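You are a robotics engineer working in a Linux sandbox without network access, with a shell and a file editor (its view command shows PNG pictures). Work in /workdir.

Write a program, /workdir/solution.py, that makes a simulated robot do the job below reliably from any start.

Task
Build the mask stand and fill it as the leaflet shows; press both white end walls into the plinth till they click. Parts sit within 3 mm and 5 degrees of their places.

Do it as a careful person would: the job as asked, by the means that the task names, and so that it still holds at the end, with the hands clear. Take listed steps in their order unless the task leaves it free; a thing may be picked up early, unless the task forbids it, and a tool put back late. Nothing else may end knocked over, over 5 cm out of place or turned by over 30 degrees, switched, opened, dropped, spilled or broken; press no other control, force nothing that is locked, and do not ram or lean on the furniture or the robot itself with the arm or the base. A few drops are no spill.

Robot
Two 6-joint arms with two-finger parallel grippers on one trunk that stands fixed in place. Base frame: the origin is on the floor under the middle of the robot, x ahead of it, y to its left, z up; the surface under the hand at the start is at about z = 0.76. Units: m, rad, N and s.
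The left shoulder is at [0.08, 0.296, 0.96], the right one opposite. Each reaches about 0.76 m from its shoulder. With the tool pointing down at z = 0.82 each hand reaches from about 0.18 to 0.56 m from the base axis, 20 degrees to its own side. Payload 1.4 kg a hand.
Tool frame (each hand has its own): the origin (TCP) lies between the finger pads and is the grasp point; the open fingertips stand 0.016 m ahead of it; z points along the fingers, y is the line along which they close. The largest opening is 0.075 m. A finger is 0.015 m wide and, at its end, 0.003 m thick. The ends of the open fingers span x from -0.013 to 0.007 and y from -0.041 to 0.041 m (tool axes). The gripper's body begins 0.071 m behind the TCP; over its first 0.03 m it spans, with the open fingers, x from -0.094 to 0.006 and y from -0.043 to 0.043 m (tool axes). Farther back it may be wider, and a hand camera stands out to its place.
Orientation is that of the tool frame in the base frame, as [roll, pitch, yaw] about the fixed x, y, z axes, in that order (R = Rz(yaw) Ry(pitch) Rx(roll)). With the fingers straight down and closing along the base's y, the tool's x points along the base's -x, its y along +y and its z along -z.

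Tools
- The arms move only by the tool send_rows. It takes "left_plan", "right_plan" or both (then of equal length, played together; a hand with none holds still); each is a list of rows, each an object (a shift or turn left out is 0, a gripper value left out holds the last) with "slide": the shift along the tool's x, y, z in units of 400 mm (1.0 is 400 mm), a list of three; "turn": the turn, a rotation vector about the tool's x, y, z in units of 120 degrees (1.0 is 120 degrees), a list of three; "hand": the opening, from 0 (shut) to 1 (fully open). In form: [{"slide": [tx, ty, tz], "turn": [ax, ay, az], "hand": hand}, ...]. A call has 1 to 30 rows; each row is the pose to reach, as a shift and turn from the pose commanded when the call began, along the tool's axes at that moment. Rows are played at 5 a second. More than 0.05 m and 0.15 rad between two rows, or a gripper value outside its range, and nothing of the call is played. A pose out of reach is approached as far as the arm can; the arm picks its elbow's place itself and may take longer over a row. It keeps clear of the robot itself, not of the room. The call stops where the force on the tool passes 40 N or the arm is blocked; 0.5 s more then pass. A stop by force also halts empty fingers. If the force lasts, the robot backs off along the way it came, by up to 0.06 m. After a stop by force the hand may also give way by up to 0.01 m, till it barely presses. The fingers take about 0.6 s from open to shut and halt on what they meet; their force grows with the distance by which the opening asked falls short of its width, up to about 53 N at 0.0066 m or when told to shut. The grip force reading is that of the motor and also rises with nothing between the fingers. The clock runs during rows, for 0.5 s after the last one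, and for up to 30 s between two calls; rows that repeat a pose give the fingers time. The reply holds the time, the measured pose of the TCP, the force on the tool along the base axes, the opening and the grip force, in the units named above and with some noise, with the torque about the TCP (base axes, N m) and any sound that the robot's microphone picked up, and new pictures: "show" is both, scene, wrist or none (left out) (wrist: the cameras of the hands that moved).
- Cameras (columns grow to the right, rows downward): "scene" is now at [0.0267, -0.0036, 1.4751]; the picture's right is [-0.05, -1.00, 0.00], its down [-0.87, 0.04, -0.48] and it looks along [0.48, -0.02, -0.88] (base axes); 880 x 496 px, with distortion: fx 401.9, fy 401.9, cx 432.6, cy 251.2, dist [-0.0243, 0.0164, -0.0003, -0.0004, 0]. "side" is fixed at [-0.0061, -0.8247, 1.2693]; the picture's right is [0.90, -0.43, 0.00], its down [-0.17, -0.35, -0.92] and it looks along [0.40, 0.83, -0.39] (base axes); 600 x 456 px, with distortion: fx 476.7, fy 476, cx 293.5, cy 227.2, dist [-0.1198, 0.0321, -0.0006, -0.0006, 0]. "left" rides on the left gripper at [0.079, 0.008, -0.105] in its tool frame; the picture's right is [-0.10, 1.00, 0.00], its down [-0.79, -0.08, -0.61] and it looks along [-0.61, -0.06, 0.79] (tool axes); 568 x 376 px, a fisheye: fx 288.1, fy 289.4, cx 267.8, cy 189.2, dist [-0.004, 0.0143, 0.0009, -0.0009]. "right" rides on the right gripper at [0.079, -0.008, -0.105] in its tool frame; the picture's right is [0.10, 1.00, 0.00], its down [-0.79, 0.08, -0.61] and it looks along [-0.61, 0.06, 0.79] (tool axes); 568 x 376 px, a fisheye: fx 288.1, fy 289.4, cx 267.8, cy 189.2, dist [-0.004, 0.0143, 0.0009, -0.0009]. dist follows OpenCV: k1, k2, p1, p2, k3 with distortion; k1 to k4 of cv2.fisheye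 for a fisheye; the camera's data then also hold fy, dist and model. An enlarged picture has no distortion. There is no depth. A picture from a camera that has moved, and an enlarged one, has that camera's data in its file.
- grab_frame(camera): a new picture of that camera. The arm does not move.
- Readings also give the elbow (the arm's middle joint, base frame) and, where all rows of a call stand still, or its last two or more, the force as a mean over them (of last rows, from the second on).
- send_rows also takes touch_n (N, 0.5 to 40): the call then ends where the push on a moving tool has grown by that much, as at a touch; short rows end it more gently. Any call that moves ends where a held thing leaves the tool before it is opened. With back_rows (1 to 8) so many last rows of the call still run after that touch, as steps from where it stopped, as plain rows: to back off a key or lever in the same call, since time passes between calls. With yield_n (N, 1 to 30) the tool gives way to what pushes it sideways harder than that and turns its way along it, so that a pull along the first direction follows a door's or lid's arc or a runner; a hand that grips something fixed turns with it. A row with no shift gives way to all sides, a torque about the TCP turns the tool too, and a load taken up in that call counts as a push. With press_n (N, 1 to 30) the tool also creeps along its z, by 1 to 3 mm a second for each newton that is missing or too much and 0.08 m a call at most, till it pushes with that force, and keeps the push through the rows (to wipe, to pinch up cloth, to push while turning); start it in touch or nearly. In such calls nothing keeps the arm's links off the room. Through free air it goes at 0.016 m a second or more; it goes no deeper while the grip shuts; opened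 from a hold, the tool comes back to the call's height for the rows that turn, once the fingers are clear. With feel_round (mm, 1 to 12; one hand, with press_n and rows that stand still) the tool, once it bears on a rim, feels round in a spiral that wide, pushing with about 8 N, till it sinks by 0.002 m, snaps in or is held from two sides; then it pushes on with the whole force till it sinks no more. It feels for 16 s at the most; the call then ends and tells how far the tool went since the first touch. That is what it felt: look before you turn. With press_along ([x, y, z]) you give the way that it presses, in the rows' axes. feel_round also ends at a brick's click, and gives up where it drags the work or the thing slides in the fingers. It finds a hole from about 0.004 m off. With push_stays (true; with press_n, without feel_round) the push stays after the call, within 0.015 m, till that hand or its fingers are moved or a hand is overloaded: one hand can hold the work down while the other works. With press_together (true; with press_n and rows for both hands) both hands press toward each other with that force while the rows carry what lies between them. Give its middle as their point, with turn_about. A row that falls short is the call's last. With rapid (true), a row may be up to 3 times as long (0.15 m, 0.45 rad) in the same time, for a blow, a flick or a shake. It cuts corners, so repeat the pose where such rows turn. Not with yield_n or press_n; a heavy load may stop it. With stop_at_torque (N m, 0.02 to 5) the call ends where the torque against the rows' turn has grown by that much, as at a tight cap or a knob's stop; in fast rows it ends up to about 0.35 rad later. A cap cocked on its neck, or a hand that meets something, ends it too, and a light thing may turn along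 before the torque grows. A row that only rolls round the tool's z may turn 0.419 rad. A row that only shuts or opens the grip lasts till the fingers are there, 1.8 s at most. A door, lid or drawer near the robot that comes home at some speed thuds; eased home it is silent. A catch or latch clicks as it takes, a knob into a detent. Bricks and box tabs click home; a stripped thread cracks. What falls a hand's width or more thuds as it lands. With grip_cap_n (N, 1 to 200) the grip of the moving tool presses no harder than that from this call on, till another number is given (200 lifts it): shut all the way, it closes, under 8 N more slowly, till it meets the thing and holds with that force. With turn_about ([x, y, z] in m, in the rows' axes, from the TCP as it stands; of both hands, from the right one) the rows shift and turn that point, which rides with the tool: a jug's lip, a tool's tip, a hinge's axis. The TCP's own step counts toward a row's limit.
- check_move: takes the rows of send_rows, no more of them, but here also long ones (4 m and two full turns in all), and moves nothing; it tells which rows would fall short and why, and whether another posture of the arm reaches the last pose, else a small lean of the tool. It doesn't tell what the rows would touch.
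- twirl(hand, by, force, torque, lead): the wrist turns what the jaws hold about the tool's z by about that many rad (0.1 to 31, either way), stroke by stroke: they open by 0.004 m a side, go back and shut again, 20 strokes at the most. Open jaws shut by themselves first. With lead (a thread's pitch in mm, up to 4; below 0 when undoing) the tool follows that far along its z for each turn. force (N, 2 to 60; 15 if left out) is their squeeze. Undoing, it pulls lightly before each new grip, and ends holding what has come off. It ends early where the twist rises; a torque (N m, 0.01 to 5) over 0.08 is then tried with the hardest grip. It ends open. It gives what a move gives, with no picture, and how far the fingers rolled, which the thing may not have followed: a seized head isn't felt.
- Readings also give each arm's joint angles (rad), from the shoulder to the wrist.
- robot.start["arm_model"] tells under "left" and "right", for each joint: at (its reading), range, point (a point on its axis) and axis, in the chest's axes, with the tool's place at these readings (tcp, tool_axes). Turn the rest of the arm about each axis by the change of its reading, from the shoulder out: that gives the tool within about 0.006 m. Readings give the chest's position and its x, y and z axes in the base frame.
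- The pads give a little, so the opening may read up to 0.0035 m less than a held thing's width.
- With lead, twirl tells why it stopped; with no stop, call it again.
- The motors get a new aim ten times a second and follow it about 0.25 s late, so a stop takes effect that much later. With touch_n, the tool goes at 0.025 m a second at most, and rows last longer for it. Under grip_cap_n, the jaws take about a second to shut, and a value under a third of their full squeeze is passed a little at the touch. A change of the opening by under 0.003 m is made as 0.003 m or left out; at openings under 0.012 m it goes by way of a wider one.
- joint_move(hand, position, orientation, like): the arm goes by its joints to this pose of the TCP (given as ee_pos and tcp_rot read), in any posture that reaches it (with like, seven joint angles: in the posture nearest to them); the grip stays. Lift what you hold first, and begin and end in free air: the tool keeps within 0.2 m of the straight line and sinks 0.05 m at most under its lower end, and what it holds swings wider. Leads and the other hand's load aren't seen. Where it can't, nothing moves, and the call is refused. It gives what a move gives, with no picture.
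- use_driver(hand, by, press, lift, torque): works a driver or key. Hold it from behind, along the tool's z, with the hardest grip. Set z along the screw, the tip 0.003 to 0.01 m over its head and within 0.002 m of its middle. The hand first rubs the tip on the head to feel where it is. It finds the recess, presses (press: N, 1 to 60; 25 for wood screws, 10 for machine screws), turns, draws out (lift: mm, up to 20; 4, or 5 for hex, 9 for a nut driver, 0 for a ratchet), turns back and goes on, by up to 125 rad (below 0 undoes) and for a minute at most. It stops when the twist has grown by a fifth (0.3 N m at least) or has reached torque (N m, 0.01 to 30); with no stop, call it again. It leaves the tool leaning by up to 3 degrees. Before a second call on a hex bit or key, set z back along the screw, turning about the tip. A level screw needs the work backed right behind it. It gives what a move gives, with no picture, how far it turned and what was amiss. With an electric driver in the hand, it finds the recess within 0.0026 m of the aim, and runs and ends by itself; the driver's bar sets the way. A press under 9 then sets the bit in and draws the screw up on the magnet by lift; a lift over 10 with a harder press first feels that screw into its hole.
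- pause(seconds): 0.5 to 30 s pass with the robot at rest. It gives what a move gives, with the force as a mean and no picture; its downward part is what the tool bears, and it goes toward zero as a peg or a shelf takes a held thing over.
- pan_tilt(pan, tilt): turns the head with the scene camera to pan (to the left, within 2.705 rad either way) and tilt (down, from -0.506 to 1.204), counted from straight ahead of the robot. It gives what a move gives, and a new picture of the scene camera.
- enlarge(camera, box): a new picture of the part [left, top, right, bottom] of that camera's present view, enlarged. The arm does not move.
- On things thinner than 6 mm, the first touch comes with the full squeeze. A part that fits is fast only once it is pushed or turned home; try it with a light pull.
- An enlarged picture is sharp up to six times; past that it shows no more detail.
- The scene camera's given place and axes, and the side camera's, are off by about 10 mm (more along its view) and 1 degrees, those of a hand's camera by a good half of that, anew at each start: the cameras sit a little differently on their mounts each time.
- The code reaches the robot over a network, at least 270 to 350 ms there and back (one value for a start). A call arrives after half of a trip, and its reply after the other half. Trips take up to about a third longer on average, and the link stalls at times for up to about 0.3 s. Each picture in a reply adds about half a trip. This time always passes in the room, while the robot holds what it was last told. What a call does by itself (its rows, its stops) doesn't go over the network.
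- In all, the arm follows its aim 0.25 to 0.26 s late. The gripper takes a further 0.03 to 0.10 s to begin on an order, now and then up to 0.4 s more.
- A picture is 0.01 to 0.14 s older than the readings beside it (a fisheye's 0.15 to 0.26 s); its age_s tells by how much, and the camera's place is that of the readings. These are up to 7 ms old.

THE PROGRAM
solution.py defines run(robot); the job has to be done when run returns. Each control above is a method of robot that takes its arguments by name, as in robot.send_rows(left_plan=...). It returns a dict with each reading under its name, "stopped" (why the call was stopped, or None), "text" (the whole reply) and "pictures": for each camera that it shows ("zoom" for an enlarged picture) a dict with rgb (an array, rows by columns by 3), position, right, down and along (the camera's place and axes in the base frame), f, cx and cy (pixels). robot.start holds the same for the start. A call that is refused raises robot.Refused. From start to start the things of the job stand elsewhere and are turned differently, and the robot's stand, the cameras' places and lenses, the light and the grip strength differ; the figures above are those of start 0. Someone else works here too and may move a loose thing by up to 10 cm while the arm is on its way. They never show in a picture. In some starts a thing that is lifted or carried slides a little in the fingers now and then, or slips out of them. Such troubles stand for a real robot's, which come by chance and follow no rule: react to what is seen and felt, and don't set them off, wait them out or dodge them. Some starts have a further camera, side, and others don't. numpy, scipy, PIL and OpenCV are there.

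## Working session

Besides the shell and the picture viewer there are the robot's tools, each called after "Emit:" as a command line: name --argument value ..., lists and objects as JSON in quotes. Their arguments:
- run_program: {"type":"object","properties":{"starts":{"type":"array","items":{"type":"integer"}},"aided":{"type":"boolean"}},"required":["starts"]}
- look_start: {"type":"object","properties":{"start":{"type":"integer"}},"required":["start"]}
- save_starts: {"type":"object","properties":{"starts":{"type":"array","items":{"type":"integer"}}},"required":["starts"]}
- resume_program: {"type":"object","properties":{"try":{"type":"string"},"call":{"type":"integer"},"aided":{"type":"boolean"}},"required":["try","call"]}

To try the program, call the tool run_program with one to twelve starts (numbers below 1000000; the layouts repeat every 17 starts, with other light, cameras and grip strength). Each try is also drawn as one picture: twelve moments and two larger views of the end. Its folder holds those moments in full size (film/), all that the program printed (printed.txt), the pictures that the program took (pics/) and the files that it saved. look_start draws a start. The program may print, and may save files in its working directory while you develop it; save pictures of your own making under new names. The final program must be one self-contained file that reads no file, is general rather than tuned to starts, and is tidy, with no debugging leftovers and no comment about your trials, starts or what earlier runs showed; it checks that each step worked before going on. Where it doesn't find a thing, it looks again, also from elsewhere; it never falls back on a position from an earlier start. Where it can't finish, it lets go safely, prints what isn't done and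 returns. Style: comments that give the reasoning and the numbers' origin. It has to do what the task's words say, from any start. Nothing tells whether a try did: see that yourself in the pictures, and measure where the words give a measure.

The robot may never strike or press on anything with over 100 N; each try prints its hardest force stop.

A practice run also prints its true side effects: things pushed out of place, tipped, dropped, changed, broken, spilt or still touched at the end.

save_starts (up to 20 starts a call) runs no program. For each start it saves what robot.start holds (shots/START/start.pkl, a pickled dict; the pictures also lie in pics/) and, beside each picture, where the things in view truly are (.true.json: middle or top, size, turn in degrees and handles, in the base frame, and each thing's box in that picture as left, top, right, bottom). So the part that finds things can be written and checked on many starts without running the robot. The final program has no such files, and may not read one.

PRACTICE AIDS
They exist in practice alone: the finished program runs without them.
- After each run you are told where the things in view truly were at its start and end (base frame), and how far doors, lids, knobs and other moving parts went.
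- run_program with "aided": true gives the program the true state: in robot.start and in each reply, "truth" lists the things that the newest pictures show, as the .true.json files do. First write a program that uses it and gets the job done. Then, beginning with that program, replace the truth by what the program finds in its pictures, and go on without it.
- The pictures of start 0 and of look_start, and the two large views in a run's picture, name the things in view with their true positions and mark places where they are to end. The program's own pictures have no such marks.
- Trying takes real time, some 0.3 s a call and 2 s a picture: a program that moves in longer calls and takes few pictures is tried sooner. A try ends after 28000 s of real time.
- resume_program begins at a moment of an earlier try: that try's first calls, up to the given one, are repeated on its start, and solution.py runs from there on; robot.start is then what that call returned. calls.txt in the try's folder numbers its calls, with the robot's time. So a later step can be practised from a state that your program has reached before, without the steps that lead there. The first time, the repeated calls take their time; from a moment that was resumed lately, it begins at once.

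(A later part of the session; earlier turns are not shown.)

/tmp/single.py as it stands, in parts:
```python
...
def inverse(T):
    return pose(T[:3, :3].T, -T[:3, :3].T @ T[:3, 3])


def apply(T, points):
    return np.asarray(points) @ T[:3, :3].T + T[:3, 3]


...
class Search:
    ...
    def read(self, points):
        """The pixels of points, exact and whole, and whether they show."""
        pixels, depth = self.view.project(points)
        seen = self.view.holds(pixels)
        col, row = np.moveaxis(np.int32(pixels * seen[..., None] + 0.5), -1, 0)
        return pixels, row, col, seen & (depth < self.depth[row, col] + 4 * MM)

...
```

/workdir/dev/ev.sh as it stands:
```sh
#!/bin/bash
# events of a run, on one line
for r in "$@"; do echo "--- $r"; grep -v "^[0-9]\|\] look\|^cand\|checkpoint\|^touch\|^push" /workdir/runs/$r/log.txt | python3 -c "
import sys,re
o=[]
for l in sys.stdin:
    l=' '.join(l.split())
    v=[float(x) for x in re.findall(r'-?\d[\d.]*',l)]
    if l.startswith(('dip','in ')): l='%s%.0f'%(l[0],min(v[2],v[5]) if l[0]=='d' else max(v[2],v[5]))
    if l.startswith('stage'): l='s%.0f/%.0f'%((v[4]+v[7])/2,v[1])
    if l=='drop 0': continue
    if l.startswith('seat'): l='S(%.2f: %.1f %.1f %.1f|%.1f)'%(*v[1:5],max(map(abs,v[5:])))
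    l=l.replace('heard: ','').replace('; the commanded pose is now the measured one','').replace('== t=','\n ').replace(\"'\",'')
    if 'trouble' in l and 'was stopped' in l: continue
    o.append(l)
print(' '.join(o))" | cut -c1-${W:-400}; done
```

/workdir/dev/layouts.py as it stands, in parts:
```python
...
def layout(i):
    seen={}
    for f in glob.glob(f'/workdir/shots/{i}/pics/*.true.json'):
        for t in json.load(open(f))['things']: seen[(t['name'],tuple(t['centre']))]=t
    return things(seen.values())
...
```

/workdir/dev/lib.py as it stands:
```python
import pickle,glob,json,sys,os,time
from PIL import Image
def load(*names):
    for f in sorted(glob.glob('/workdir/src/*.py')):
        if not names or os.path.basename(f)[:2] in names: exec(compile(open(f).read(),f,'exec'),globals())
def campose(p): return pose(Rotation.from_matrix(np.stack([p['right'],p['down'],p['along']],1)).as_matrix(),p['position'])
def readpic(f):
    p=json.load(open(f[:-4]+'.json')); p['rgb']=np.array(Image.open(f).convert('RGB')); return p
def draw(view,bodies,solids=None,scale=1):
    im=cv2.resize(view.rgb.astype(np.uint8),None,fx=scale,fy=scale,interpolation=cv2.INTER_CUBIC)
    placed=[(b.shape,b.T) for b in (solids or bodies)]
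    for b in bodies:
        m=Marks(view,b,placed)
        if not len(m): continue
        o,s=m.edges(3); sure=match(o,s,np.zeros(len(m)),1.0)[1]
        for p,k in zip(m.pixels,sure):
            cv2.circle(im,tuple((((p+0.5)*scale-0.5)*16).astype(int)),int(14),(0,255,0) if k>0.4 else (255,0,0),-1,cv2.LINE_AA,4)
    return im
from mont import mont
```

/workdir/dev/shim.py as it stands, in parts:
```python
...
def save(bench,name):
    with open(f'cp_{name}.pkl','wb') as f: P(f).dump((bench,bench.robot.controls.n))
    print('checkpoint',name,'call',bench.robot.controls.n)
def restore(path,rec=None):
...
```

```bash
cd /workdir; ls runs/053_start140 runs/053_start140/film | head -80; sed -n 22,36p runs/053_start140/calls.txt; cat dev/mont.py
```

```text
runs/053_start140:
calls.txt
cp_015.pkl
cp_017.pkl
cp_034.pkl
cp_040.pkl
cp_044.pkl
cp_048.pkl
cp_052.pkl
film
film.png
log.txt
looks.txt
o010.jpg
o015.jpg
o021.jpg
o023.jpg
o028.jpg
pics
printed.txt
solution.py
trace.txt

runs/053_start140/film:
00_0s.png
01_14s.png
02_51s.png
03_67s.png
04_85s.png
05_100s.png
06_109s.png
07_128s.png
08_172s.png
09_198s.png
10_223s.png
11_239s.png
22 91.2 s send_rows
23 91.5 s enlarge
24 93.7 s send_rows
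25 95.3 s pause
26 99.6 s send_rows
27 100.0 s enlarge
28 101.2 s enlarge
29 109.3 s send_rows
30 114.9 s send_rows
31 116.7 s pause
32 118.2 s send_rows
33 120.0 s pause
34 121.2 s joint_move
35 128.3 s send_rows
36 132.8 s send_rows
import sys
from PIL import Image
def mont(files,out,cols=2,scale=1):
    ims=[Image.open(f) if isinstance(f,str) else Image.fromarray(f) for f in files]
    if scale!=1: ims=[i.resize((int(i.width*scale),int(i.height*scale)),Image.LANCZOS) for i in ims]
    w=max(i.width for i in ims); h=max(i.height for i in ims); rows=(len(ims)+cols-1)//cols
    W=Image.new('RGB',(w*cols,h*rows))
    for j,i in enumerate(ims): W.paste(i,((j%cols)*w,(j//cols)*h))
    W.save(out)
if __name__=='__main__': mont(sys.argv[3:],'/workdir/v/a.png',int(sys.argv[1]),float(sys.argv[2]))
```

```bash
cd /workdir; F=runs/053_start140/film; python3 dev/mont.py 2 0.7 $F/05_100s.png $F/06_109s.png $F/07_128s.png $F/08_172s.png; ls runs/053_start140/pics | head -50
```

```text
000_left.json
000_left.png
000_right.json
000_right.png
000_scene.json
000_scene.png
000_side.json
000_side.png
008_zoom.json
008_zoom.png
009_zoom.json
009_zoom.png
013_zoom.json
013_zoom.png
014_zoom.json
014_zoom.png
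020_zoom.json
020_zoom.png
021_zoom.json
021_zoom.png
024_zoom.json
024_zoom.png
025_zoom.json
025_zoom.png
028_zoom.json
028_zoom.png
029_zoom.json
029_zoom.png
032_zoom.json
032_zoom.png
037_zoom.json
037_zoom.png
038_zoom.json
038_zoom.png
050_zoom.json
050_zoom.png
055_zoom.json
055_zoom.png
060_zoom.json
060_zoom.png
065_zoom.json
065_zoom.png
070_zoom.json
070_zoom.png
```

View /workdir/v/a.png

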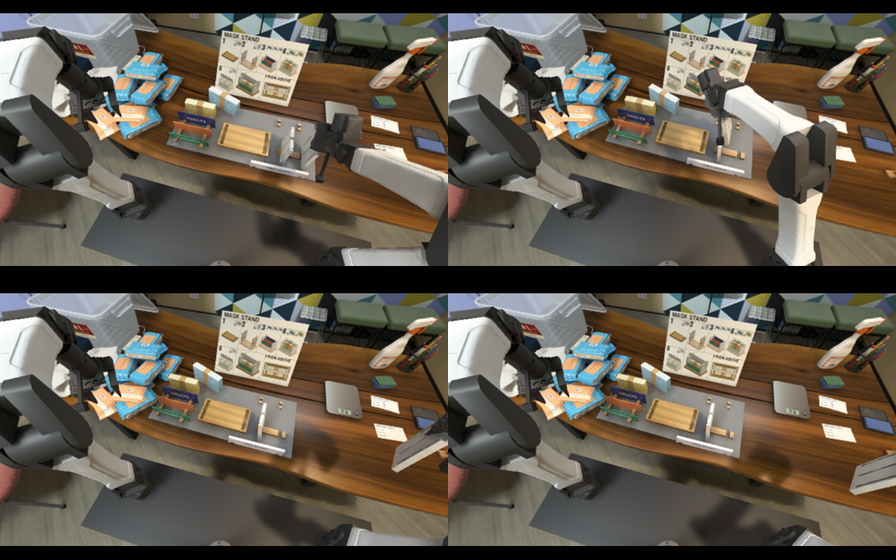

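```bash
cd /workdir; sed -n 1,29p runs/053_start140/log.txt | cut -c1-200; cat > dev/t54.py <<'E'
from shim import *
for r,c in (('053_start140','017'),):
    b=restore(f'/workdir/runs/{r}/cp_{c}.pkl')
    for t in b.things: print(t.name,t.T[:3,3]/MM,t.T[:3,0],t.T[:3,2])
E
cd dev; python3 t54.py; grep -n "stopped in row" -B14 -A2 ../runs/053_start148/log.txt | cut -c1-230
```

```text
2 l f q [-0.68 -0.06  1.68  1.27  1.55 -0.07] move [  98 -140  -27  -91  -36  707] err [-2  0  4  1 -2 -3] sag [ 1  0 -2  0  1  1] [-1.0 -0.3 -1.1 | -0.2 0.2 -0.0] 
5 r f q [-0.68 -0.06  1.67  1.27  1.55 -0.07] move [-1501  -465   388  -172    -4  -882] err [ 1  0  1 -3 -1 -2] sag [ 0  0 -1  1  1  1] [0.6 -0.1 -0.2 | -0.0 -0.1 0.1] 
cand plinth 110 0.97 175 0.92 [452.04  11.01 770.49]
cand board 360 0.76 113 0.65 [498.83  22.59 770.49]
cand leaflet 123 0.81 164 0.68 [763.12  28.69 761.16]
cand leaflet 96 0.62 95 0.68 [696.75  39.46 760.93]
cand leaflet 106 0.68 42 0.52 [992.12 232.2  760.67]
cand leaflet 101 0.68 6 0.80 [1034.66    8.88  760.71]
cand blue panel 58 0.84 55 0.64 [496.57 259.14 770.49]
cand orange panel 56 0.93 73 0.97 [441.23 259.46 770.5 ]
cand orange panel 82 0.83 72 0.80 [ 749.87 -263.89  759.88]
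cand orange panel 81 0.75 65 0.73 [ 736.77 -269.97  773.02]
cand green panel 54 0.93 52 0.55 [386.07 260.19 770.49]
cand left wall 124 0.85 51 0.91 [ 436.14 -168.94  770.49]
cand left wall 139 0.78 84 0.93 [ 435.28 -253.01  770.49]
cand left wall 66 0.76 62 0.88 [825.   248.11 760.52]
cand left wall 82 0.55 29 0.79 [795.24 229.06 763.94]
cand right wall 124 0.84 53 0.91 [ 436.17 -169.    770.49]
cand right wall 56 0.82 49 0.98 [820.66 246.01 768.69]
cand right wall 118 0.63 17 0.67 [785.09 234.77 759.72]
cand right wall 59 0.86 53 0.96 [847.81 251.55 764.06]
cand yellow bundle 65 0.91 48 0.71 [562.68 257.44 770.82]
cand blue bundle 91 0.79 47 0.64 [638.69 157.43 770.49]
cand header rail 115 0.97 78 0.94 [ 343.02 -151.08  770.48]
cand header rail 114 0.81 68 0.94 [ 342.81 -130.42  770.51]
cand header rail 119 0.76 57 0.93 [ 343.31 -178.08  770.49]
8 l f q [ 0.48 -0.17  2.15  0.64  1.53 -0.06] move [1170 -106  472 -633  -17    5] err [-3 -2  3 -2 -2  2] sag [ 2  1 -3  0  2  0] [-0.2 0.6 -0.4 | -0.2 0.1 0.2] 
10 l 1102 0.77 0 0.48398 -0.17089 2.15305 0.63685 1.53104 -0.06269 -0.70197 0.56226 0.43715 0.30842 0.47813 0.82696 -0.29586 0.14735 -0.52786 0.00133 -0.84933 0.95148
  [10] look l d[-20.3 -7.0 4.7 | -0.8 -1.7 -2.2] all:1102/0.77 plinth:202/0.87  0.5s
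board [498.62  21.88 770.49] [ 1.   -0.01 -0.  ] [ 0. -0.  1.]
blocks [498.62  21.88 770.49] [ 1.   -0.01 -0.  ] [ 0. -0.  1.]
plinth [458.43  11.47 770.52] [ 1.   -0.01  0.  ] [-0. -0.  1.]
leaflet [761.92  25.98 763.63] [ 0.86 -0.01 -0.51] [ 0.51 -0.02  0.86]
left wall [ 435.96 -253.34  770.5 ] [0.01 1.   0.  ] [-0. -0.  1.]
right wall [849.01 250.93 767.11] [ 0.17 -0.98 -0.12] [ 0.15 -0.09  0.99]
blue panel [496.24 259.   770.5 ] [ 1.   -0.01  0.  ] [-0.  0.  1.]
orange panel [440.94 259.3  770.5 ] [ 1.   -0.01  0.  ] [-0. -0.  1.]
green panel [385.79 259.67 770.5 ] [ 1.   -0.01  0.  ] [-0. -0.  1.]
yellow bundle [560.33 256.74 770.48] [ 1.   -0.02 -0.01] [ 0.01 -0.    1.  ]
blue bundle [638.43 157.55 770.49] [ 0.92 -0.38 -0.01] [ 0.01 -0.    1.  ]
header rail [ 343.4  -151.27  770.49] [1.   0.01 0.01] [-0.01 -0.    1.  ]
86-cand leaflet 119 0.61 97 0.67 [702.17  88.01 760.73]
87-checkpoint 051 call 51
88-== t=187 ['left wall']
89-plan left wall 1.1
90-53 r f q [ 0.03 -0.05  2.02  0.82  1.59  0.06] move [ 703   43  316 -444   31   98] err [-3 -1  0  1  2  3] sag [ 1 -1 -1  0  0  0] [-0.2 -1.0 0.1 | -0.0 0.0 -0.4] 
91-55 r 1481 0.71 0 0.02730 -0.05356 2.02487 0.81674 1.59017 0.05688 -0.93954 0.01974 0.34187 0.36131 0.02323 0.99971 0.00613 -0.29648 -0.34165 0.01370 -0.93973 0.94370
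92-  [55] look r d[-0.4 2.8 0.1 | 0.7 0.0 -0.3] all:1481/0.71 leftwal:597/0.86  1.8s
93-56 r f q [0.03 0.02 2.22 0.54 1.6  0.05] move [   0   78  195 -274   11  -10] err [ 1  0  2 -1  0  0] sag [ 0 -1 -2  0  0  0] [-0.5 0.4 -0.5 | 0.0 0.1 0.1] 
94-57 r 641 0.68 0 0.02873 0.02483 2.22148 0.54225 1.60133 0.04604 -0.93838 0.01102 0.34544 0.36213 0.01013 0.99994 -0.00436 -0.29811 -0.34546 -0.00059 -0.93843 0.87770
95-  [57] look r d[0.2 0.2 -0.2 | -0.0 -0.2 0.1] all:641/0.68 leftwal:285/0.90  1.6s
96-60 r f q [ 0.03 -0.02  2.14  0.67  1.6   0.05] move [  0 -44 -84 128   0   0] err [0 5 3 5 1 0] sag [ 0 -3 -3 -2 -1  0] [-2.3 -0.3 -2.2 | -0.1 0.7 -0.0] foot [358.6 -298.8 798.3 | 0.0 0.0 0.0]
97-62 r 1323 0.78 1 0.02838 -0.01547 2.14089 0.67321 1.60275 0.04589 -0.94482 0.01440 0.32728 0.35911 0.01263 0.99989 -0.00755 -0.29761 -0.32735 -0.00300 -0.94490 0.90730
98-  [62] look r d[-1.0 1.0 1.6 | -0.0 0.5 -0.2] all:1323/0.78 leftwal:627/0.89  grip[-0.0 0.8 0.4 | 0.4 -0.4 0.0] sd[0.2 0.1 0.3 | 0.1 0.1 0.0] 1.9s
99-drop 0
100:  [63] stopped in row 30 (right hand): the arm was blocked; the commanded pose is now the measured one
101-63 r f q [0.74 0.74 1.01 1.48 2.19 0.69] move [  853   829 -1218   508   236   830] err [-140  -73   90  294  348 -189] sag [ 0 -3 -3 -2 -1  0] [21.3 -157.4 30.5 | -30.3 0.4 0.7] foot [407.4 -146.6 858.4 | 0.0 0.0 0.0]
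102:trouble the right arm was stopped: stopped in row 30 (right hand): the arm was blocked; the commanded pose is now the measured one
103-checkpoint 067 call 67
104-== t=235 ['left wall']
```

```bash
cd /workdir; grep "^cand" runs/053_start148/log.txt | head -50 | cut -c1-200; cat > dev/t54.py <<'E'
from shim import *
for r,c in (('053_start148','051'),):
    b=restore(f'/workdir/runs/{r}/cp_{c}.pkl')
    for t in b.things: print(t.name,t.T[:3,3]/MM,t.T[:3,0],t.T[:3,2])
E
cd dev; python3 t54.py; cd ..; python3 dev/mont.py 1 1 runs/053_start140/pics/009_zoom.png runs/053_start148/pics/009_zoom.png; ls runs/053_start148/pics | head -20
```

```text
cand plinth 105 0.96 174 0.80 [384.91 -31.6  770.5 ]
cand board 359 0.82 206 0.69 [427.7  -23.81 770.49]
cand leaflet 120 0.81 126 0.72 [705.67  -3.61 761.  ]
cand leaflet 120 0.82 115 0.65 [713.76 -30.42 760.92]
cand leaflet 123 0.83 113 0.65 [681.11 -11.91 761.38]
cand leaflet 118 0.62 66 0.74 [708.23  81.57 760.58]
cand blue panel 66 0.95 78 0.62 [422.84 214.08 770.49]
cand orange panel 65 0.95 79 0.96 [367.66 214.53 770.5 ]
cand orange panel 67 0.75 60 0.98 [368.21 239.87 770.5 ]
cand green panel 62 0.95 63 0.62 [312.69 215.   770.49]
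cand left wall 133 0.76 53 0.89 [ 362.93 -213.13  770.5 ]
cand left wall 174 0.78 67 0.92 [ 361.97 -298.36  770.5 ]
cand left wall 83 0.86 68 0.81 [ 730.05 -231.38  768.77]
cand left wall 151 0.69 61 0.76 [ 649.31 -111.01  765.83]
cand right wall 133 0.76 52 0.88 [ 362.95 -213.2   770.49]
cand right wall 82 0.82 58 0.81 [ 695.45 -223.3   764.34]
cand right wall 151 0.69 61 0.75 [ 649.26 -111.1   765.81]
cand right wall 61 0.93 60 0.79 [ 765.8  -241.12  760.03]
cand yellow bundle 82 0.94 56 0.83 [670.96  14.57 783.41]
cand yellow bundle 79 0.99 62 0.76 [581.69  17.19 774.59]
cand yellow bundle 83 0.96 66 0.84 [664.83  14.12 791.87]
cand yellow bundle 104 0.72 34 0.65 [607.73  17.45 767.28]
cand blue bundle 111 0.92 56 0.65 [511.58 214.04 770.45]
cand header rail 104 0.94 102 0.89 [ 593.84 -224.18  765.91]
cand header rail 98 0.73 71 0.94 [ 636.49 -241.32  766.03]
cand header rail 104 0.61 60 0.90 [ 601.36 -224.22  760.09]
cand yellow bundle 77 0.94 74 0.78 [581.21  15.86 775.87]
cand yellow bundle 78 0.92 72 0.77 [666.28  14.91 776.19]
cand yellow bundle 101 0.74 35 0.65 [615.3   16.21 764.76]
cand leaflet 112 0.92 178 0.64 [684.69 -11.89 761.28]
cand leaflet 120 0.84 145 0.67 [704.34  -6.09 759.96]
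cand leaflet 111 0.76 52 0.64 [707.59 -24.28 760.58]
cand yellow bundle 100 0.84 71 0.74 [578.91  17.34 770.33]
cand leaflet 119 0.92 176 0.66 [698.07 -14.24 761.31]
cand leaflet 119 0.61 97 0.67 [702.17  88.01 760.73]
cand plinth 164 0.98 225 0.89 [385.64  48.85 770.5 ]
cand blue panel 76 0.93 77 0.64 [425.36 299.51 770.5 ]
cand orange panel 77 0.90 82 0.95 [370.31 300.38 770.5 ]
cand orange panel 74 0.73 48 0.86 [369.86 280.61 770.5 ]
cand orange panel 89 0.79 50 0.43 [ 673.61 -309.87  762.21]
cand orange panel 74 0.58 36 0.76 [ 772.27 -542.5   760.03]
cand green panel 73 0.92 54 0.52 [314.88 301.38 770.5 ]
cand yellow bundle 79 0.95 57 0.73 [576.17  98.77 770.48]
cand blue bundle 109 0.91 53 0.65 [513.27 297.81 770.49]
board [425.53 -23.18 770.49] [ 1.   -0.01 -0.  ] [0. 0. 1.]
blocks [425.53 -23.18 770.49] [ 1.   -0.01 -0.  ] [0. 0. 1.]
plinth [385.44 -33.52 770.54] [ 1.   -0.01  0.  ] [-0. -0.  1.]
leaflet [698.07 -14.24 761.31] [ 0.9  -0.06 -0.42] [ 0.42 -0.02  0.91]
left wall [ 362.05 -298.14  770.51] [0.01 1.   0.  ] [-0. -0.  1.]
right wall [ 765.84 -240.98  760.58] [ 0.23  0.97 -0.11] [0.04 0.1  0.99]
blue panel [423.61 214.22 770.49] [ 1.   -0.01  0.  ] [-0.  0.  1.]
orange panel [368.31 214.73 770.5 ] [ 1.   -0.01  0.  ] [-0. -0.  1.]
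green panel [313.26 215.1  770.5 ] [ 1.   -0.01  0.  ] [-0.  0.  1.]
yellow bundle [578.91  17.34 770.33] [ 1.   -0.02  0.  ] [-0. -0.  1.]
blue bundle [512.24 214.2  770.48] [ 0.93 -0.37 -0.02] [ 0.02 -0.01  1.  ]
header rail [ 594.17 -224.17  765.89] [ 0.   -0.01 -1.  ] [ 0.99 -0.1   0.  ]
000_left.json
000_left.png
000_right.json
000_right.png
000_scene.json
000_scene.png
000_side.json
000_side.png
008_zoom.json
008_zoom.png
009_zoom.json
009_zoom.png
014_zoom.json
014_zoom.png
015_zoom.json
015_zoom.png
021_zoom.json
021_zoom.png
022_zoom.json
022_zoom.png
```

View /workdir/v/a.png

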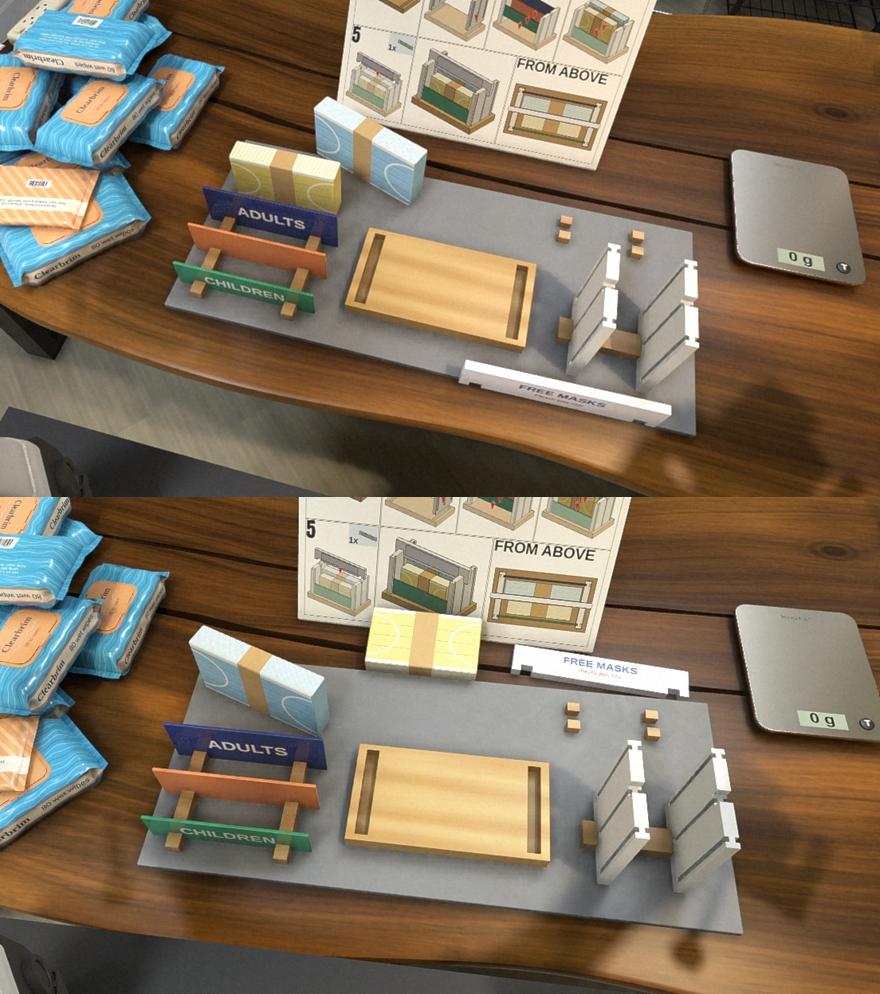

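```bash
cd /workdir/dev; W=2500 ./ev.sh 053_start151 053_start152 053_start142 053_start147
```

```text
--- 053_start151

 64 [left wall] lying [ 3.13 124.92 -9.97 4.4 -25.06 -11.47] [0.93 0. 0.36] stroker left 11.3 [ 0.76 0.05 -0.64] [ 0.07 -1. -0. ] lying [ 3.01 124.94 -10.35 3.4 -25.06 -10.93] [0.93 0. 0.36] start [0.16 1.26 2.29] start [-0.6 0.97 -0.37] end [-26.33 8.37 -51.54] 
 110 [left wall] lying [ 1.72 125.48 -10.5 2.07 -24.52 -10.64] [0.97 0. 0.25] stroker left 7.5 [ 0.48 -0.72 -0.5 ] [ 0.58 0.69 -0.43] lying [ 1.26 -24.65 -9.58 1.99 125.35 -10.72] [ 0.97 -0. 0.25] [36] stopped in row 16 (left hand): the force on the tool passed its limit at 40 N (the readings are from after the stop) 
 147 [left wall] plan left wall 3.2 skid 0.29 6 d-2 i-3 s6/10 S(0.94: -1.7 0.0 4.0|0.3) 
 276 [right wall] plan right wall 1.2 skid 0.25 6 d-4 i1 d-4 i1 d0 d-0 d-4 i1 d-0 d-4 i1 d0 d-4 i1 trouble the right wall does not go in 
 606 [right wall] skid 0.34 5 d-8 i-8 s3/0 S(0.85: 0.3 -0.3 1.4|0.2) [230] snap again left wall l 20.90765410083111 [244] snap again right wall r 19.406442229321684 
 750 [blue panel] plan blue panel 5.8 drop 0.03 d-13 i-12 s73/0 s49/1 s32/5 S(0.98: -0.1 0.0 0.8|0.5) 
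 871 [orange panel] plan orange panel 1.4 d-3 i0 d-11 i-9 s70/1 s44/2 s17/4 s-2/4 S(0.98: 0.5 0.2 0.8|0.2) 
 995 [green panel] plan green panel 1.2 d-6 i-9 s85/3 s55/2 s27/2 s2/12 S(0.99: -0.3 0.0 1.1|0.5) 
 1096 [yellow bundle] lying [ -3.09 124.6 -9.3 1.56 -25.31 -12.09] [0.98 0.03 0.21] stroker left 8.5 [ 0.48 -0.72 -0.5 ] [ 0.58 0.69 -0.43] lying [ -0.24 -24.67 -8.59 -0.07 125.31 -11.1 ] [ 1. -0. 0.02] trouble the left arm cant reach that far 
 1117 [yellow bundle] plan blue bundle 8.3 handover left [ 0.41 -0.08 0.96] [-0.26 0.16 0.95] [ 0. 15. 93.] d-13 i-10 s75/0 s57/9 s25/5 s2/5 S(0.88: 3.0 1.6 -0.1|0.3) S(0.87: -1.0 0.5 -0.0|0.2) S(0.90: 0.4 -0.5 -0.0|0.2) S(0.89: 0.1 -0.5 0.7|0.2) 
 1388 [yellow bundle] lying [ -0.24 -24.67 -8.59 -0.07 125.31 -11.1 ] [ 1. -0. 0.02] stroker left 24.1 [ 0.76 0.05 -0.64] [ 0.07 -1. -0. ] lying [ 0.48 -24.51 -8.99 0.83 125.46 -11.97] [ 1. -0. 0.02] start [ 3.19 -1.06 13.27] start [1.24 0.47 3.06] start [ 2.72 -0.72 1.6 ] end [-26.88 6.95 -56.49] 
 1429 [yellow bundle] lying [ 2.12 -22.38 -15.68 2.6 127.45 -8.45] [ 1. -0. 0.03] stroker left inf [ 0. 0. -1.] [0.83 0.56 0. ] trouble no hand can get at the lying yellow bundle 
 1452 [yellow bundle] lying [ 2.12 -22.38 -15.68 2.6 127.45 -8.45] [ 1. -0. 0.03] stroker left inf [ 0. 0. -1.] [0.83 0.56 0. ] trouble no hand can get at the lying yellow bundle 
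 1460 [yellow bundle] lying [ 2.12 -22.38 -15.68 2.6 127.45 -8.45] [ 1. -0. 0.03] stroker left inf [ 0. 0. -1.] [0.83 0.56 0. ] trouble no hand can get at the lying yellow bundle 
 1467 [yellow bundle] lying [ 2.12 -22.38 -15.68 2.6 127.45 -8.45] [ 1. -0. 0.03] stroker left inf [ 0. 0. -1.] [0.83 0.56 0. ] trouble no hand can get at the lying yellow bundle 
 1475 [yellow bundle] lying [ 2.12 -22.38 -15.68 2.6 127.45 -8.45] [ 1. -0. 0.03] stroker left inf [ 0. 0. -1.] [0.83 0.56 0. ] trouble no hand can get at the lying yellow bundle Not finished: no hand can get at the lying yellow bundle. Not done: the yellow bundle is not in its place. Not done: the header rail is not in its place. # end t=1482 real=2452 calls=541
--- 053_start152

 69 [left wall] lying [ -8.55 232.15 -0.35 61.79 392.32 -5.27] [ 0.91 -0.4 -0.06] stroker left 1.2 [ 0.26 0.04 -0.97] [-0.33 -0.93 -0.13] lying [ -8.68 231.42 1.49 61.28 391.76 -3.09] [ 0.91 -0.4 -0.08] start [-1.57 0.34 -1.05] start [-1.38 -0.26 -1.65] start [ 0.8 -1.19 -1.35] end [0.89 0.72 5.07] 
 112 [left wall] lying [ 72.05 370.05 -10.74 74.05 195.06 -10.83] [1. 0.01 0.01] stroker left 6.6 [ 0.5 0.05 -0.87] [-0.09 1. -0. ] lying [ 73.09 370.89 -10.54 74.11 195.9 -12.03] [1. 0.01 0.01] start [0.4 2.31 0.75] start [ 0.48 -0.19 1.25] end [ 2.72 -0.47 -1.86] sized 480 0.92 short 19.7 [ 10.35 193.38 -3.25 11.34 368.37 -3.05] [-7.03 2.07 91.22] sized 339 0.91 short -1.2 [ 12.3 193.59 -0.37 12.67 368.59 -0.64] [-7.42 1.74 91.72] 
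 171 [left wall] 
 180 [left wall] plan left wall 2.0 skid 0.33 7 d-4 i-3 s14/10 s10/18 trouble the left wall jams 
 301 [left wall] handover right [ 0.36 -0.02 1.08] [ 0.07 -0.99 -0.15] [ 0. -0. 22.] handover left [ 0.37 -0.02 1.09] [ 0.18 -0.96 -0.2 ] [ 0. 15. 108.] skid -0.34 7 d-6 i-2 d-6 i-10 S(0.92: -0.1 0.2 1.2|0.4) 
 529 [right wall] plan right wall 0.9 skid 0.29 3 d-9 i-9 S(0.93: 1.4 -0.3 0.3|0.6) [213] snap again left wall l 18.51431878303925 [227] snap again right wall r 18.123465452280367 
 681 [blue panel] plan blue panel 1.2 trouble the blue panel slid in the fingers 
 734 [blue panel] plan orange panel 1.1 d1 d-6 i-9 s71/2 s43/2 s14/1 s1/2 S(0.96: 0.1 0.0 0.7|0.6) 
 860 [blue panel] plan green panel 1.4 d-4 i-9 [330] pop s79/0 s52/0 s23/0 s3/2 S(0.96: -0.0 0.1 1.4|0.6) 
 952 [blue panel] plan blue panel 1.4 d-7 i-10 s82/4 s52/2 s26/3 s0/4 S(0.98: -0.1 -0.0 -0.3|0.2) [399] snap again left wall l 16.26960356001338 
 1078 [yellow bundle] plan yellow bundle 1.4 d-5 i-9 s26/1 s3/1 S(1.00: 0.3 0.7 0.0|0.2) S(1.00: 0.2 0.7 0.0|0.3) S(1.00: 0.4 0.6 0.3|0.4) S(0.93: -0.0 1.0 0.1|0.2) 
 1186 [blue bundle] plan blue bundle 2.1 d-10 i-10 s77/0 s50/1 s22/1 s1/0 S(0.76: 0.5 1.5 -0.3|0.1) S(0.75: 2.0 0.4 -0.1|0.2) S(0.83: -0.4 1.6 -0.3|0.0) S(0.83: -0.3 0.3 -0.2|0.0) S(0.91: -0.6 -0.2 0.1|0.2) 
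 1365 [header rail] plan header rail 4.3 floor [ 1.28 -0.96 2.61] floor [ 1.68 -0.97 2.47] floor [ 3.02 -0.3 3.16] trouble no hand gets a good grip on the header rail 
 1441 [header rail] trouble no hand gets a good grip on the header rail 
 1471 [header rail] handover right [0.5 0.03 1.06] [-0.18 0.8 0.58] [ 0. 30. 32.] [572] pop d-5 i-7 s3/3 S(0.98: 0.2 -0.2 1.5|0.5) [596] snap again left wall l 14.137538682528865 [613] pop [614] snap again right wall r 28.30706625561893 # end t=1674 real=2520 calls=616
--- 053_start142

 69 [left wall] 
 81 [left wall] plan left wall 1.3 skid 0.3 6 d6 d3 d2 d2 d2 d1 d1 d0 d1 trouble the left wall does not go in 
 340 [left wall] skid 0.3 6 d6 d6 d5 d3 d1 d0 d-0 d1 d0 trouble the left wall does not go in 
 627 [left wall] handover right [ 0.42 -0.01 1. ] [ 0.22 -0.98 0.01] [ 0. -0. 22.] handover left [ 0.38 -0.02 0.99] [ 0.03 -1. 0.02] [ 0. 15. 108.] skid 0.29 6 d-8 i-11 S(0.98: 0.5 0.3 1.6|0.2) 
 804 [right wall] plan right wall 0.9 trouble the right wall slid in the fingers 
 848 [right wall] plan right wall 1.2 trouble the right wall slid in the fingers 
 897 [right wall] plan right wall 1.2 skid 0.22 3 d-11 i-11 S(0.94: 0.4 -0.2 0.9|0.2) [346] snap again left wall l 20.827865949251738 [357] snap again right wall r 15.595832776738792 
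 1061 [blue panel] plan blue panel 1.9 d-13 [387] pop i-11 [390] snap s76/0 s56/7 s27/7 s1/8 S(0.97: 0.6 -0.0 0.9|0.3) 
 1183 [orange panel] plan orange panel 1.4 trouble the orange panel slid in the fingers 
 1232 [orange panel] plan green panel 1.3 d-11 i-13 s76/0 s53/5 s13/3 [468] pop s1/2 S(0.95: 0.4 0.0 0.6|0.4) 
 1358 [orange panel] plan orange panel 1.6 d-12 i-14 s58/0 s28/0 s5/3 s1/4 S(0.96: 0.3 -0.0 0.1|0.4) [531] snap again left wall l 20.670268503335897 
 1501 [yellow bundle] plan yellow bundle 2.1 d-14 i-12 s18/0 s-0/0 S(0.92: 1.2 0.2 0.2|0.1) S(0.92: 0.3 2.1 0.1|0.3) S(0.94: 0.1 0.2 0.1|0.3) S(0.92: 0.3 -0.4 0.1|0.3) 
 1665 [blue bundle] plan blue bundle 7.3 handover left [0.4 0.12 0.97] [-0.45 0.03 0.89] [ 0. 30. 93.] d-8 i-11 s77/0 s52/3 s22/3 s4/4 S(0.90: 2.7 1.5 -0.1|0.4) S(0.85: -0.2 -0.5 -0.1|0.3) S(0.93: -0.6 -0.8 0.6|0.5) 
 1906 [header rail] plan header rail 1.7 [708] pop d-6 i-6 s2/2 S(1.00: 0.3 -0.9 1.8|0.8) [731] snap again left wall l 22.143622106602166 again right wall r 25.776539721227127 # end t=2083 real=3163 calls=752
--- 053_start147

 62 [left wall] 
 71 [left wall] plan left wall 1.2 skid 0.25 6 d0 d-10 i1 d-8 i1 d-9 i1 d-7 i1 d-10 i-7 s7/3 s3/4 S(0.95: 0.4 -0.1 1.8|0.3) 
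 331 [right wall] plan right wall 0.9 skid -0.1 5 d-10 i-11 S(0.89: 0.9 -0.1 0.9|0.5) [147] snap again left wall l 15.273833834371775 [164] snap again right wall r 31.916296777665167 
 486 [blue panel] plan blue panel 5.5 drop 0.015 [188] pop d-12 [189] snap i-13 s79/4 s54/5 s28/7 s17/8 S(0.99: 0.1 -0.0 0.5|0.4) 
 604 [orange panel] plan orange panel 3.6 drop 0.03 [235] pop d-12 i-14 s64/0 s43/7 s25/2 S(0.99: 0.3 0.0 0.9|0.5) 
 724 [green panel] plan green panel 2.3 drop 0.015 d-12 i-4 s79/0 s58/7 s26/7 s3/0 S(0.99: 0.1 -0.0 0.3|0.6) [313] pop again left wall l 26.61221524037411 [326] snap again right wall r 25.605077621440635 [338] snap again left wall l 10.985900054160334 
 949 [yellow bundle] plan yellow bundle 7.4 handover left [ 0.47 -0.15 0.96] [-0.2 0.75 0.63] [ 0. -53. 42.5] handover right [ 0.45 -0.04 1.06] [-0.71 0.54 0.46] [ 0. 15. 81.] d-14 i-14 s22/2 s-3/0 S(0.96: 0.3 -1.7 -0.5|0.2) S(0.93: -2.3 1.2 -0.5|0.4) S(0.94: 1.4 1.1 -0.5|0.2) S(0.92: -1.1 0.1 -0.5|0.2) S(0.95: -1.2 0.0 -0.0|0.2) 
 1242 [blue bundle] plan blue bundle 8.8 handover left [ 0.43 -0.07 1. ] [-0.37 0.13 0.92] [ 0. -45. 93.] d-14 i-12 s80/4 s52/5 s22/5 s5/7 S(0.94: -0.2 0.6 -0.3|0.3) S(0.91: -0.6 0.5 0.2|0.5) 
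 1456 [header rail] plan header rail 6.0 floor [ 1.06 -0.98 -1.09] handover right [ 0.41 -0.14 1.05] [0.51 0.86 0. ] [ 0. 30. 32.] [577] pop, pop d-10 i-4 s2/1 S(0.99: 0.7 0.4 1.3|1.1) [600] snap again left wall l 14.601712228365548 [616] snap again right wall r 26.049952015310893 # end t=1703 real=2562 calls=620
```

```bash
cd /workdir/dev; cat > t55.py <<'E'
from shim import *
import glob,re
rows={}
seen=set()
for f in sorted(glob.glob('/workdir/runs/0[3-5]*/log.txt')):
    st=int(f.split('start')[1].split('/')[0]); txt=open(f).read()
    if 'cand plinth' not in txt.split('checkpoint')[0] or st in seen: continue
    seen.add(st)
    L=layouts.layout(st%17); c={}
    for m in re.finditer(r'cand ([a-z ]+) (\d+) ([\d.]+) (-?\d+) ([\d.]+) \[([^\]]*)\]',txt.split('checkpoint')[0]):
        c.setdefault(m[1],[]).append((int(m[2]),float(m[3]),float(m[4]),float(m[5]),np.array(m[6].split(),float)*MM))
    off=c['plinth'][0][4]-L['plinth'][:3,3]; off[2]=0
    for n,cs in c.items():
        if n in('plinth','board','leaflet'): continue
        tr=[L[k] for k in (['wall 1','wall 2'] if 'wall' in n else ['rail'] if 'rail' in n else [n])]
        for k,s,o,h,p in cs:
            if not(k>45 and s>.6 and h>.3 and o>28): continue
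            d=min(np.linalg.norm(p-off-T[:3,3]) for T in tr)
            loc=apply(inverse(L['board']),p-off); beyond=(abs(loc[:2])-BOARD.high[:2]).max()
            rows.setdefault(n,[]).append((st,d,beyond,k,s,o,h,o*s*h))
print(len(seen))
for n,r in rows.items():
    r=np.array(r); t=r[r[:,1]<.02]; f=r[r[:,1]>.11]
    print(n,'true merit min/med %.0f %.0f'%(t[:,7].min(),np.median(t[:,7])),'count min',t[:,3].min(),'false n',len(f))
    for x in f[np.argsort(-f[:,7])][:5]: print('    st %d beyond %.3f count %d %.2f %.0f %.2f merit %.0f'%(x[0],*x[2:]),'true',t[t[:,0]==x[0]][:,7].round())
    on=f[f[:,2]<0]
    for x in on[np.argsort(-on[:,7])][:3]: print('    ON st %d beyond %.3f count %d %.2f %.0f %.2f merit %.0f'%(x[0],*x[2:]),'true',t[t[:,0]==x[0]][:,7].round())
E
python3 t55.py
```

```text
53
blue panel true merit min/med 20 39 count min 49.0 false n 0
orange panel true merit min/med 42 76 count min 49.0 false n 18
    st 112 beyond 0.034 count 74 0.92 82 0.73 merit 55 true [82.]
    st 140 beyond 0.103 count 82 0.83 72 0.80 merit 48 true [66.]
    st 80 beyond 0.100 count 90 0.79 68 0.81 merit 44 true [80.]
    st 80 beyond 0.103 count 76 0.82 58 0.85 merit 40 true [80.]
    st 72 beyond 0.095 count 92 0.78 59 0.78 merit 36 true [77.]
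green panel true merit min/med 21 31 count min 46.0 false n 0
left wall true merit min/med 34 64 count min 97.0 false n 36
    st 148 beyond 0.150 count 83 0.86 68 0.81 merit 47 true [36. 48.]
    st 138 beyond 0.159 count 68 0.82 57 0.93 merit 43 true [54. 56.]
    st 97 beyond 0.155 count 70 0.84 58 0.87 merit 42 true [67. 60.]
    st 140 beyond 0.178 count 66 0.76 62 0.88 merit 41 true [39. 61.]
    st 145 beyond 0.155 count 70 0.84 56 0.87 merit 41 true [86. 87.]
right wall true merit min/med 34 59 count min 97.0 false n 56
    st 148 beyond 0.186 count 61 0.93 60 0.79 merit 44 true [35.]
    st 140 beyond 0.201 count 59 0.86 53 0.96 merit 44 true [41.]
    st 22 beyond 0.150 count 63 0.84 60 0.85 merit 43 true [64.]
    st 140 beyond 0.174 count 56 0.82 49 0.98 merit 39 true [41.]
    st 116 beyond 0.169 count 66 0.86 64 0.70 merit 39 true [53.]
    ON st 17 beyond -0.030 count 86 0.78 61 0.77 merit 37 true [49.]
    ON st 35 beyond -0.029 count 105 0.68 43 0.91 merit 27 true [74.]
    ON st 68 beyond -0.043 count 86 0.66 30 0.81 merit 16 true [76.]
yellow bundle true merit min/med 17 38 count min 54.0 false n 0
blue bundle true merit min/med 24 47 count min 63.0 false n 0
header rail true merit min/med 19 66 count min 48.0 false n 1
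    st 116 beyond 0.170 count 61 0.90 29 0.80 merit 21 true [35.]
```

```bash
cd /workdir; python3 -c "
from PIL import Image
im=Image.open('runs/053_start152/film.png'); print(im.size)
w,h=im.size; im.crop((0,int(h*.55),w,h)).resize((1300,int(h*.45*1300/w))).save('v/a.png')"; grep -v "^cand" runs/053_start142/log.txt | sed -n 14,62p | cut -c1-260
```

```text
(1280, 1000)
== t=81 ['left wall']
plan left wall 1.3
22 r f q [0.29 0.1  1.91 0.67 1.72 0.17] move [ 918   41  343 -633  138  277] err [-2  0  3 -4 -1 -1] sag [-1  0 -2  2  1  1] [0.2 -0.5 -0.8 | 0.0 -0.0 -0.0] 
24 r 1792 0.92 0 0.29414 0.10248 1.91495 0.66872 1.71556 0.17460 -0.86395 0.00358 0.50356 0.38672 0.00604 0.99998 0.00324 -0.20381 -0.50354 0.00584 -0.86395 0.94198
  [24] look r d[-0.9 1.1 -0.7 | 0.2 -0.2 -0.1] all:1792/0.92 leftwal:457/0.95  0.7s
25 r f q [0.29 0.18 2.09 0.42 1.72 0.17] move [   0   80  172 -250    5   -2] err [-1  0  0  1 -3  0] sag [ 0  0 -2  1  2  1] [-0.2 -0.1 -0.1 | 0.1 0.1 -0.0] 
26 r 867 0.88 0 0.29342 0.18297 2.08735 0.42014 1.71762 0.17257 -0.86615 0.00248 0.49978 0.38605 0.00265 1.00000 -0.00036 -0.20359 -0.49978 0.00101 -0.86615 0.87872
  [26] look r d[-0.9 0.9 0.2 | -0.0 0.0 0.1] all:867/0.88 leftwal:187/0.93  0.4s
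27 r f q [0.29 0.19 2.07 0.43 1.72 0.17] move [-4  8 -9  4 -2 -1] err [ 1  2 -3  8  5  1] sag [ 0 -1  0 -2  0  0] [-0.6 -0.7 -0.0 | -0.3 0.3 -0.1] 
30 r f q [0.29 0.15 2.   0.56 1.72 0.17] move [  0 -44 -77 121   0   0] err [ 0  6  2  6 -3 -1] sag [ 0 -4 -1 -5  1  1] [-2.4 -0.2 -3.0 | -0.1 0.8 0.1] foot [383.6 -205.9 797.5 | 0.0 0.0 0.0]
32 r 1777 0.90 1 0.29135 0.15441 1.99989 0.55868 1.71903 0.17080 -0.87737 0.00279 0.47981 0.38503 -0.00123 0.99997 -0.00806 -0.20517 -0.47982 -0.00766 -0.87733 0.90540
  [32] look r d[0.3 -0.1 -0.0 | -0.0 0.1 0.0] all:1777/0.90 leftwal:421/0.93  grip[0.2 -0.8 -0.2 | 0.6 0.5 0.0] sd[0.1 0.1 0.1 | 0.0 0.1 0.1] 0.8s
drop 0
34 r f q [0.84 0.93 0.75 1.17 1.93 0.69] move [  548   770 -1246   603   217   520] err [ 0  1 -5  6 -3  0] sag [ 0 -4  1 -7  2  1] [-0.7 0.1 0.6 | 0.0 0.2 0.1] foot [406.7 73.9 813.2 | 0.0 0.0 0.0]
36 r 1438 0.87 1 0.83959 0.92553 0.74836 1.16780 1.93247 0.69140 -0.87991 -0.00047 0.47514 0.40713 -0.00372 0.99998 -0.00590 0.07479 -0.47513 -0.00695 -0.87989 0.91734
  [36] look r d[-0.1 0.7 -3.6 | 0.1 0.6 0.1] all:1438/0.87 plinth:214/0.98 leftwal:312/0.77  grip[-0.5 1.2 -1.0 | 0.9 -0.9 0.1] sd[0.2 0.1 0.2 | 0.0 0.1 0.1] 0.9s
skid 0.3 6
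37 r f q [0.87 0.78 1.07 0.92 2.   0.69] move [  28 -153  317 -242   72   -2] err [ -1   6   9 -11  -6  -1] sag [ 0 -7 -3 -3  5  1] [-0.5 0.4 -5.5 | -0.0 0.4 0.1] foot [412.1 72.6 801.1 | 0.0 0.0 0.0]
39 r 1310 0.87 1 0.86696 0.77866 1.07471 0.91501 1.99860 0.68859 -0.83087 -0.00906 0.55640 0.39988 -0.00480 0.99995 0.00911 0.07254 -0.55645 0.00490 -0.83087 0.90741
  [39] look r d[-0.7 0.2 0.1 | -0.0 -0.0 0.1] all:1310/0.87 plinth:204/0.99 leftwal:290/0.82  grip[-0.3 -0.3 -0.2 | 1.1 0.2 -0.3] sd[0.2 0.1 0.2 | 0.0 0.1 0.1] 0.9s
40 r f q [0.86 0.79 1.04 0.95 1.99 0.7 ] move [ -6  14 -40  39  -6   7] err [ 2  0  8 -5 -1  3] sag [-1 -7 -6  0  6  0] [-1.0 0.3 -2.2 | -0.0 0.1 -0.0] foot [412.1 72.1 802.5 | 0.0 0.0 0.0]
41 r f q [0.86 0.8  1.04 0.95 1.99 0.69] move [-2  0 -8  5  1 -3] err [-1  4  1 -2 -7 -1] sag [ 0 -9 -7  1  9  0] [-0.3 0.2 -2.5 | 0.1 0.4 0.1] foot [412.3 72.2 802.2 | 0.0 0.0 0.0]
42 r f q [0.86 0.79 1.04 0.95 1.99 0.7 ] move [ 1 -4 -1  2  7  1] err [ 0 -3 10 -7 -3  0] sag [  0  -8 -12   4  10   0] [-0.8 -0.0 -1.4 | 0.1 0.1 0.1] foot [412.3 72.0 803.3 | 0.0 0.0 0.0]
43 r f q [0.86 0.79 1.03 0.95 1.99 0.7 ] move [  0   3 -10   7   3   0] err [-2  1 -5 -1  2  1] sag [ 1 -8 -9  4  9  0] [1.9 -0.0 1.2 | 0.2 -0.3 -0.2] foot [415.7 72.1 806.0 | 0.0 0.0 0.0]
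44 r f q [0.86 0.78 1.04 0.95 1.99 0.7 ] move [ 2 -1  5  1 -2 -1] err [  1 -13   9   1   1   1] sag [  0  -2 -13   4   9  -1] [-1.2 -0.8 4.0 | 0.2 -0.2 -0.0] foot [412.5 71.4 808.8 | 0.0 0.0 0.0]
45 r f! q [0.87 0.78 1.06 0.93 2.   0.69] move [  1  23  39 -57   0   1] err [  2 -21 -24  34   6  -6] sag [  0  -2 -13   4   9  -1] [-0.6 -0.7 16.1 | 0.1 -0.7 0.3] foot [413.9 72.9 804.7 | 0.0 0.0 0.0]
dip [-0.14 -5.88 18.69 -0.69 -6.64  5.66]
46 r f! q [0.86 0.79 1.01 0.97 1.99 0.7 ] move [ -5  11 -35  35  -7   4] err [ 1  2 -9  9  1  1] sag [  0  -2 -13   4   9  -1] [-0.2 0.4 1.4 | -0.1 -0.0 0.0] foot [413.1 72.1 809.1 | 0.0 0.0 0.0]
48 r 1380 0.88 1 0.86193 0.79426 1.01339 0.97392 1.99392 0.69646 -0.83590 0.00414 0.54887 0.40124 0.00368 0.99999 -0.00194 0.07263 -0.54887 0.00039 -0.83590 0.91474
  [48] look r d[0.0 1.0 -0.3 | -0.1 -0.2 -0.2] all:1380/0.88 plinth:183/1.00 leftwal:355/0.81  grip[0.7 -1.5 3.3 | -0.2 -0.1 0.7] sd[0.2 0.1 0.2 | 0.0 0.1 0.1] 1.0s
49 r f q [0.86 0.79 1.03 0.95 1.99 0.68] move [ -5  -7  16 -19  -9 -18] err [ 1 -1  2 -3  3 -2] sag [  0  -2 -14   5   7   0] [0.2 0.1 0.1 | -0.1 -0.2 0.1] foot [414.2 71.6 804.8 | 0.0 0.0 0.0]
50 r f! q [0.86 0.78 1.06 0.93 1.99 0.68] move [  1  10  46 -54  -2   5] err [  1 -17 -20  28   6  -2] sag [  0  -2 -14   5   7   0] [-0.1 -1.2 12.9 | 0.1 -0.5 0.0] foot [414.6 72.2 801.4 | 0.0 0.0 0.0]
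dip [-0.93 -6.19 15.29 -0.95 -6.91  2.56]
51 r f! q [0.86 0.79 1.02 0.97 1.98 0.68] move [ -3   7 -41  41  -6   0] err [ 3 -2  7  1 -2  4] sag [  0  -2 -14   5   7   0] [-2.5 0.2 -1.5 | -0.1 0.3 -0.0] foot [410.5 71.8 806.1 | 0.0 0.0 0.0]
53 r 1392 0.88 1 0.85967 0.78573 1.02439 0.96736 1.98297 0.68307 -0.83879 -0.00711 0.54441 0.40130 -0.00324 0.99996 0.00806 0.07152 -0.54444 0.00499 -0.83878 0.91554
  [53] look r d[0.9 -0.5 -0.1 | 0.1 0.0 -0.1] all:1392/0.88 plinth:171/1.00 leftwal:396/0.84  grip[0.3 -0.1 -0.1 | -0.1 0.0 0.4] sd[0.2 0.1 0.2 | 0.0 0.1 0.1] 1.1s
54 r f q [0.86 0.78 1.04 0.94 1.98 0.67] move [ -1  -4  16 -22   1 -16] err [-1  1  5 -4 -2  6] sag [  1  -2 -16   7   8  -2] [0.2 -0.3 -2.0 | 0.1 0.1 -0.3] foot [413.3 71.1 802.7 | 0.0 0.0 0.0]
55 r f q [0.86 0.78 1.04 0.95 1.99 0.67] move [ 1 -1 -5  4  2 -6] err [-1 -3 -1  3  3  1] sag [  1  -1 -16   6   6  -3] [0.5 -0.8 1.7 | -0.0 -0.2 -0.2] foot [414.1 70.4 806.5 | 0.0 0.0 0.0]
56 r f q [0.86 0.78 1.05 0.94 1.99 0.67] move [ 1  3  1 -3 -3 -1] err [ 3  3  8 -9  3  2] sag [  0  -2 -20  10   5  -4] [-0.5 0.7 -3.2 | -0.1 -0.1 -0.0] foot [412.9 71.7 801.5 | 0.0 0.0 0.0]
57 r f! q [0.86 0.77 1.08 0.91 1.99 0.66] move [  0   7  40 -48  -2   0] err [ -3 -21 -11  21   0  -8] sag [  0  -2 -20  10   5  -4] [0.4 -2.1 12.6 | 0.2 -0.4 0.2] foot [414.5 71.1 801.1 | 0.0 0.0 0.0]
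dip [-1.4  -6.5  14.86 -1.81 -7.21  2.31]
58 r f! q [0.86 0.79 1.02 0.96 1.98 0.66] move [  0  11 -49  47  -1   6] err [ -2   9 -12   7  -3  -5] sag [  0  -2 -20  10   5  -4] [1.1 0.0 -0.9 | -0.2 0.2 0.2] foot [414.1 70.9 806.8 | 0.0 0.0 0.0]
60 r 1372 0.88 1 0.85686 0.79007 1.01606 0.96400 1.98169 0.66171 -0.83672 -0.02808 0.54691 0.40270 -0.02318 0.99961 0.01586 0.07146 -0.54714 0.00059 -0.83704 0.91622
  [60] look r d[-1.2 -0.1 0.1 | 0.0 0.1 0.3] all:1372/0.88 plinth:182/0.98 leftwal:346/0.86  grip[-0.6 0.4 0.5 | -0.3 0.1 -0.6] sd[0.2 0.1 0.2 | 0.0 0.1 0.1] 1.1s
61 r f q [0.86 0.78 1.04 0.95 1.99 0.67] move [  4 -14  34 -26  10   6] err [  1   4 -12  11  -2  -1] sag [ -1  -4 -14   5   6  -3] [-0.5 0.5 1.0 | -0.1 0.2 0.1] foot [411.5 72.0 805.7 | 0.0 0.0 0.0]
62 r f q [0.86 0.78 1.05 0.93 1.99 0.67] move [ -1  -4  12 -11   2   1] err [ 0  0  3 -3  1 -2] sag [ -1  -4 -16   6   6  -3] [0.1 -0.2 -0.8 | -0.1 -0.0 0.1] foot [412.6 71.3 803.9 | 0.0 0.0 0.0]
63 r f! q [0.86 0.78 1.07 0.91 2.   0.67] move [  2  10  44 -53   0   4] err [ -1 -10 -28  27   4  -5] sag [ -1  -4 -16   6   6  -3] [1.6 -0.3 12.2 | 0.2 -0.6 0.1] foot [415.1 73.1 800.8 | 0.0 0.0 0.0]
dip [ 1.04 -8.   14.65  0.89 -8.74  1.83]
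64 r f! q [0.86 0.77 1.04 0.95 1.99 0.66] move [ -2  -4 -24  38  -6   2] err [ -2   3 -10   6  -3  -3] sag [ -1  -4 -16   6   6  -3] [0.9 0.1 1.5 | 0.1 0.1 0.1] foot [413.3 70.9 809.2 | 0.0 0.0 0.0]
```

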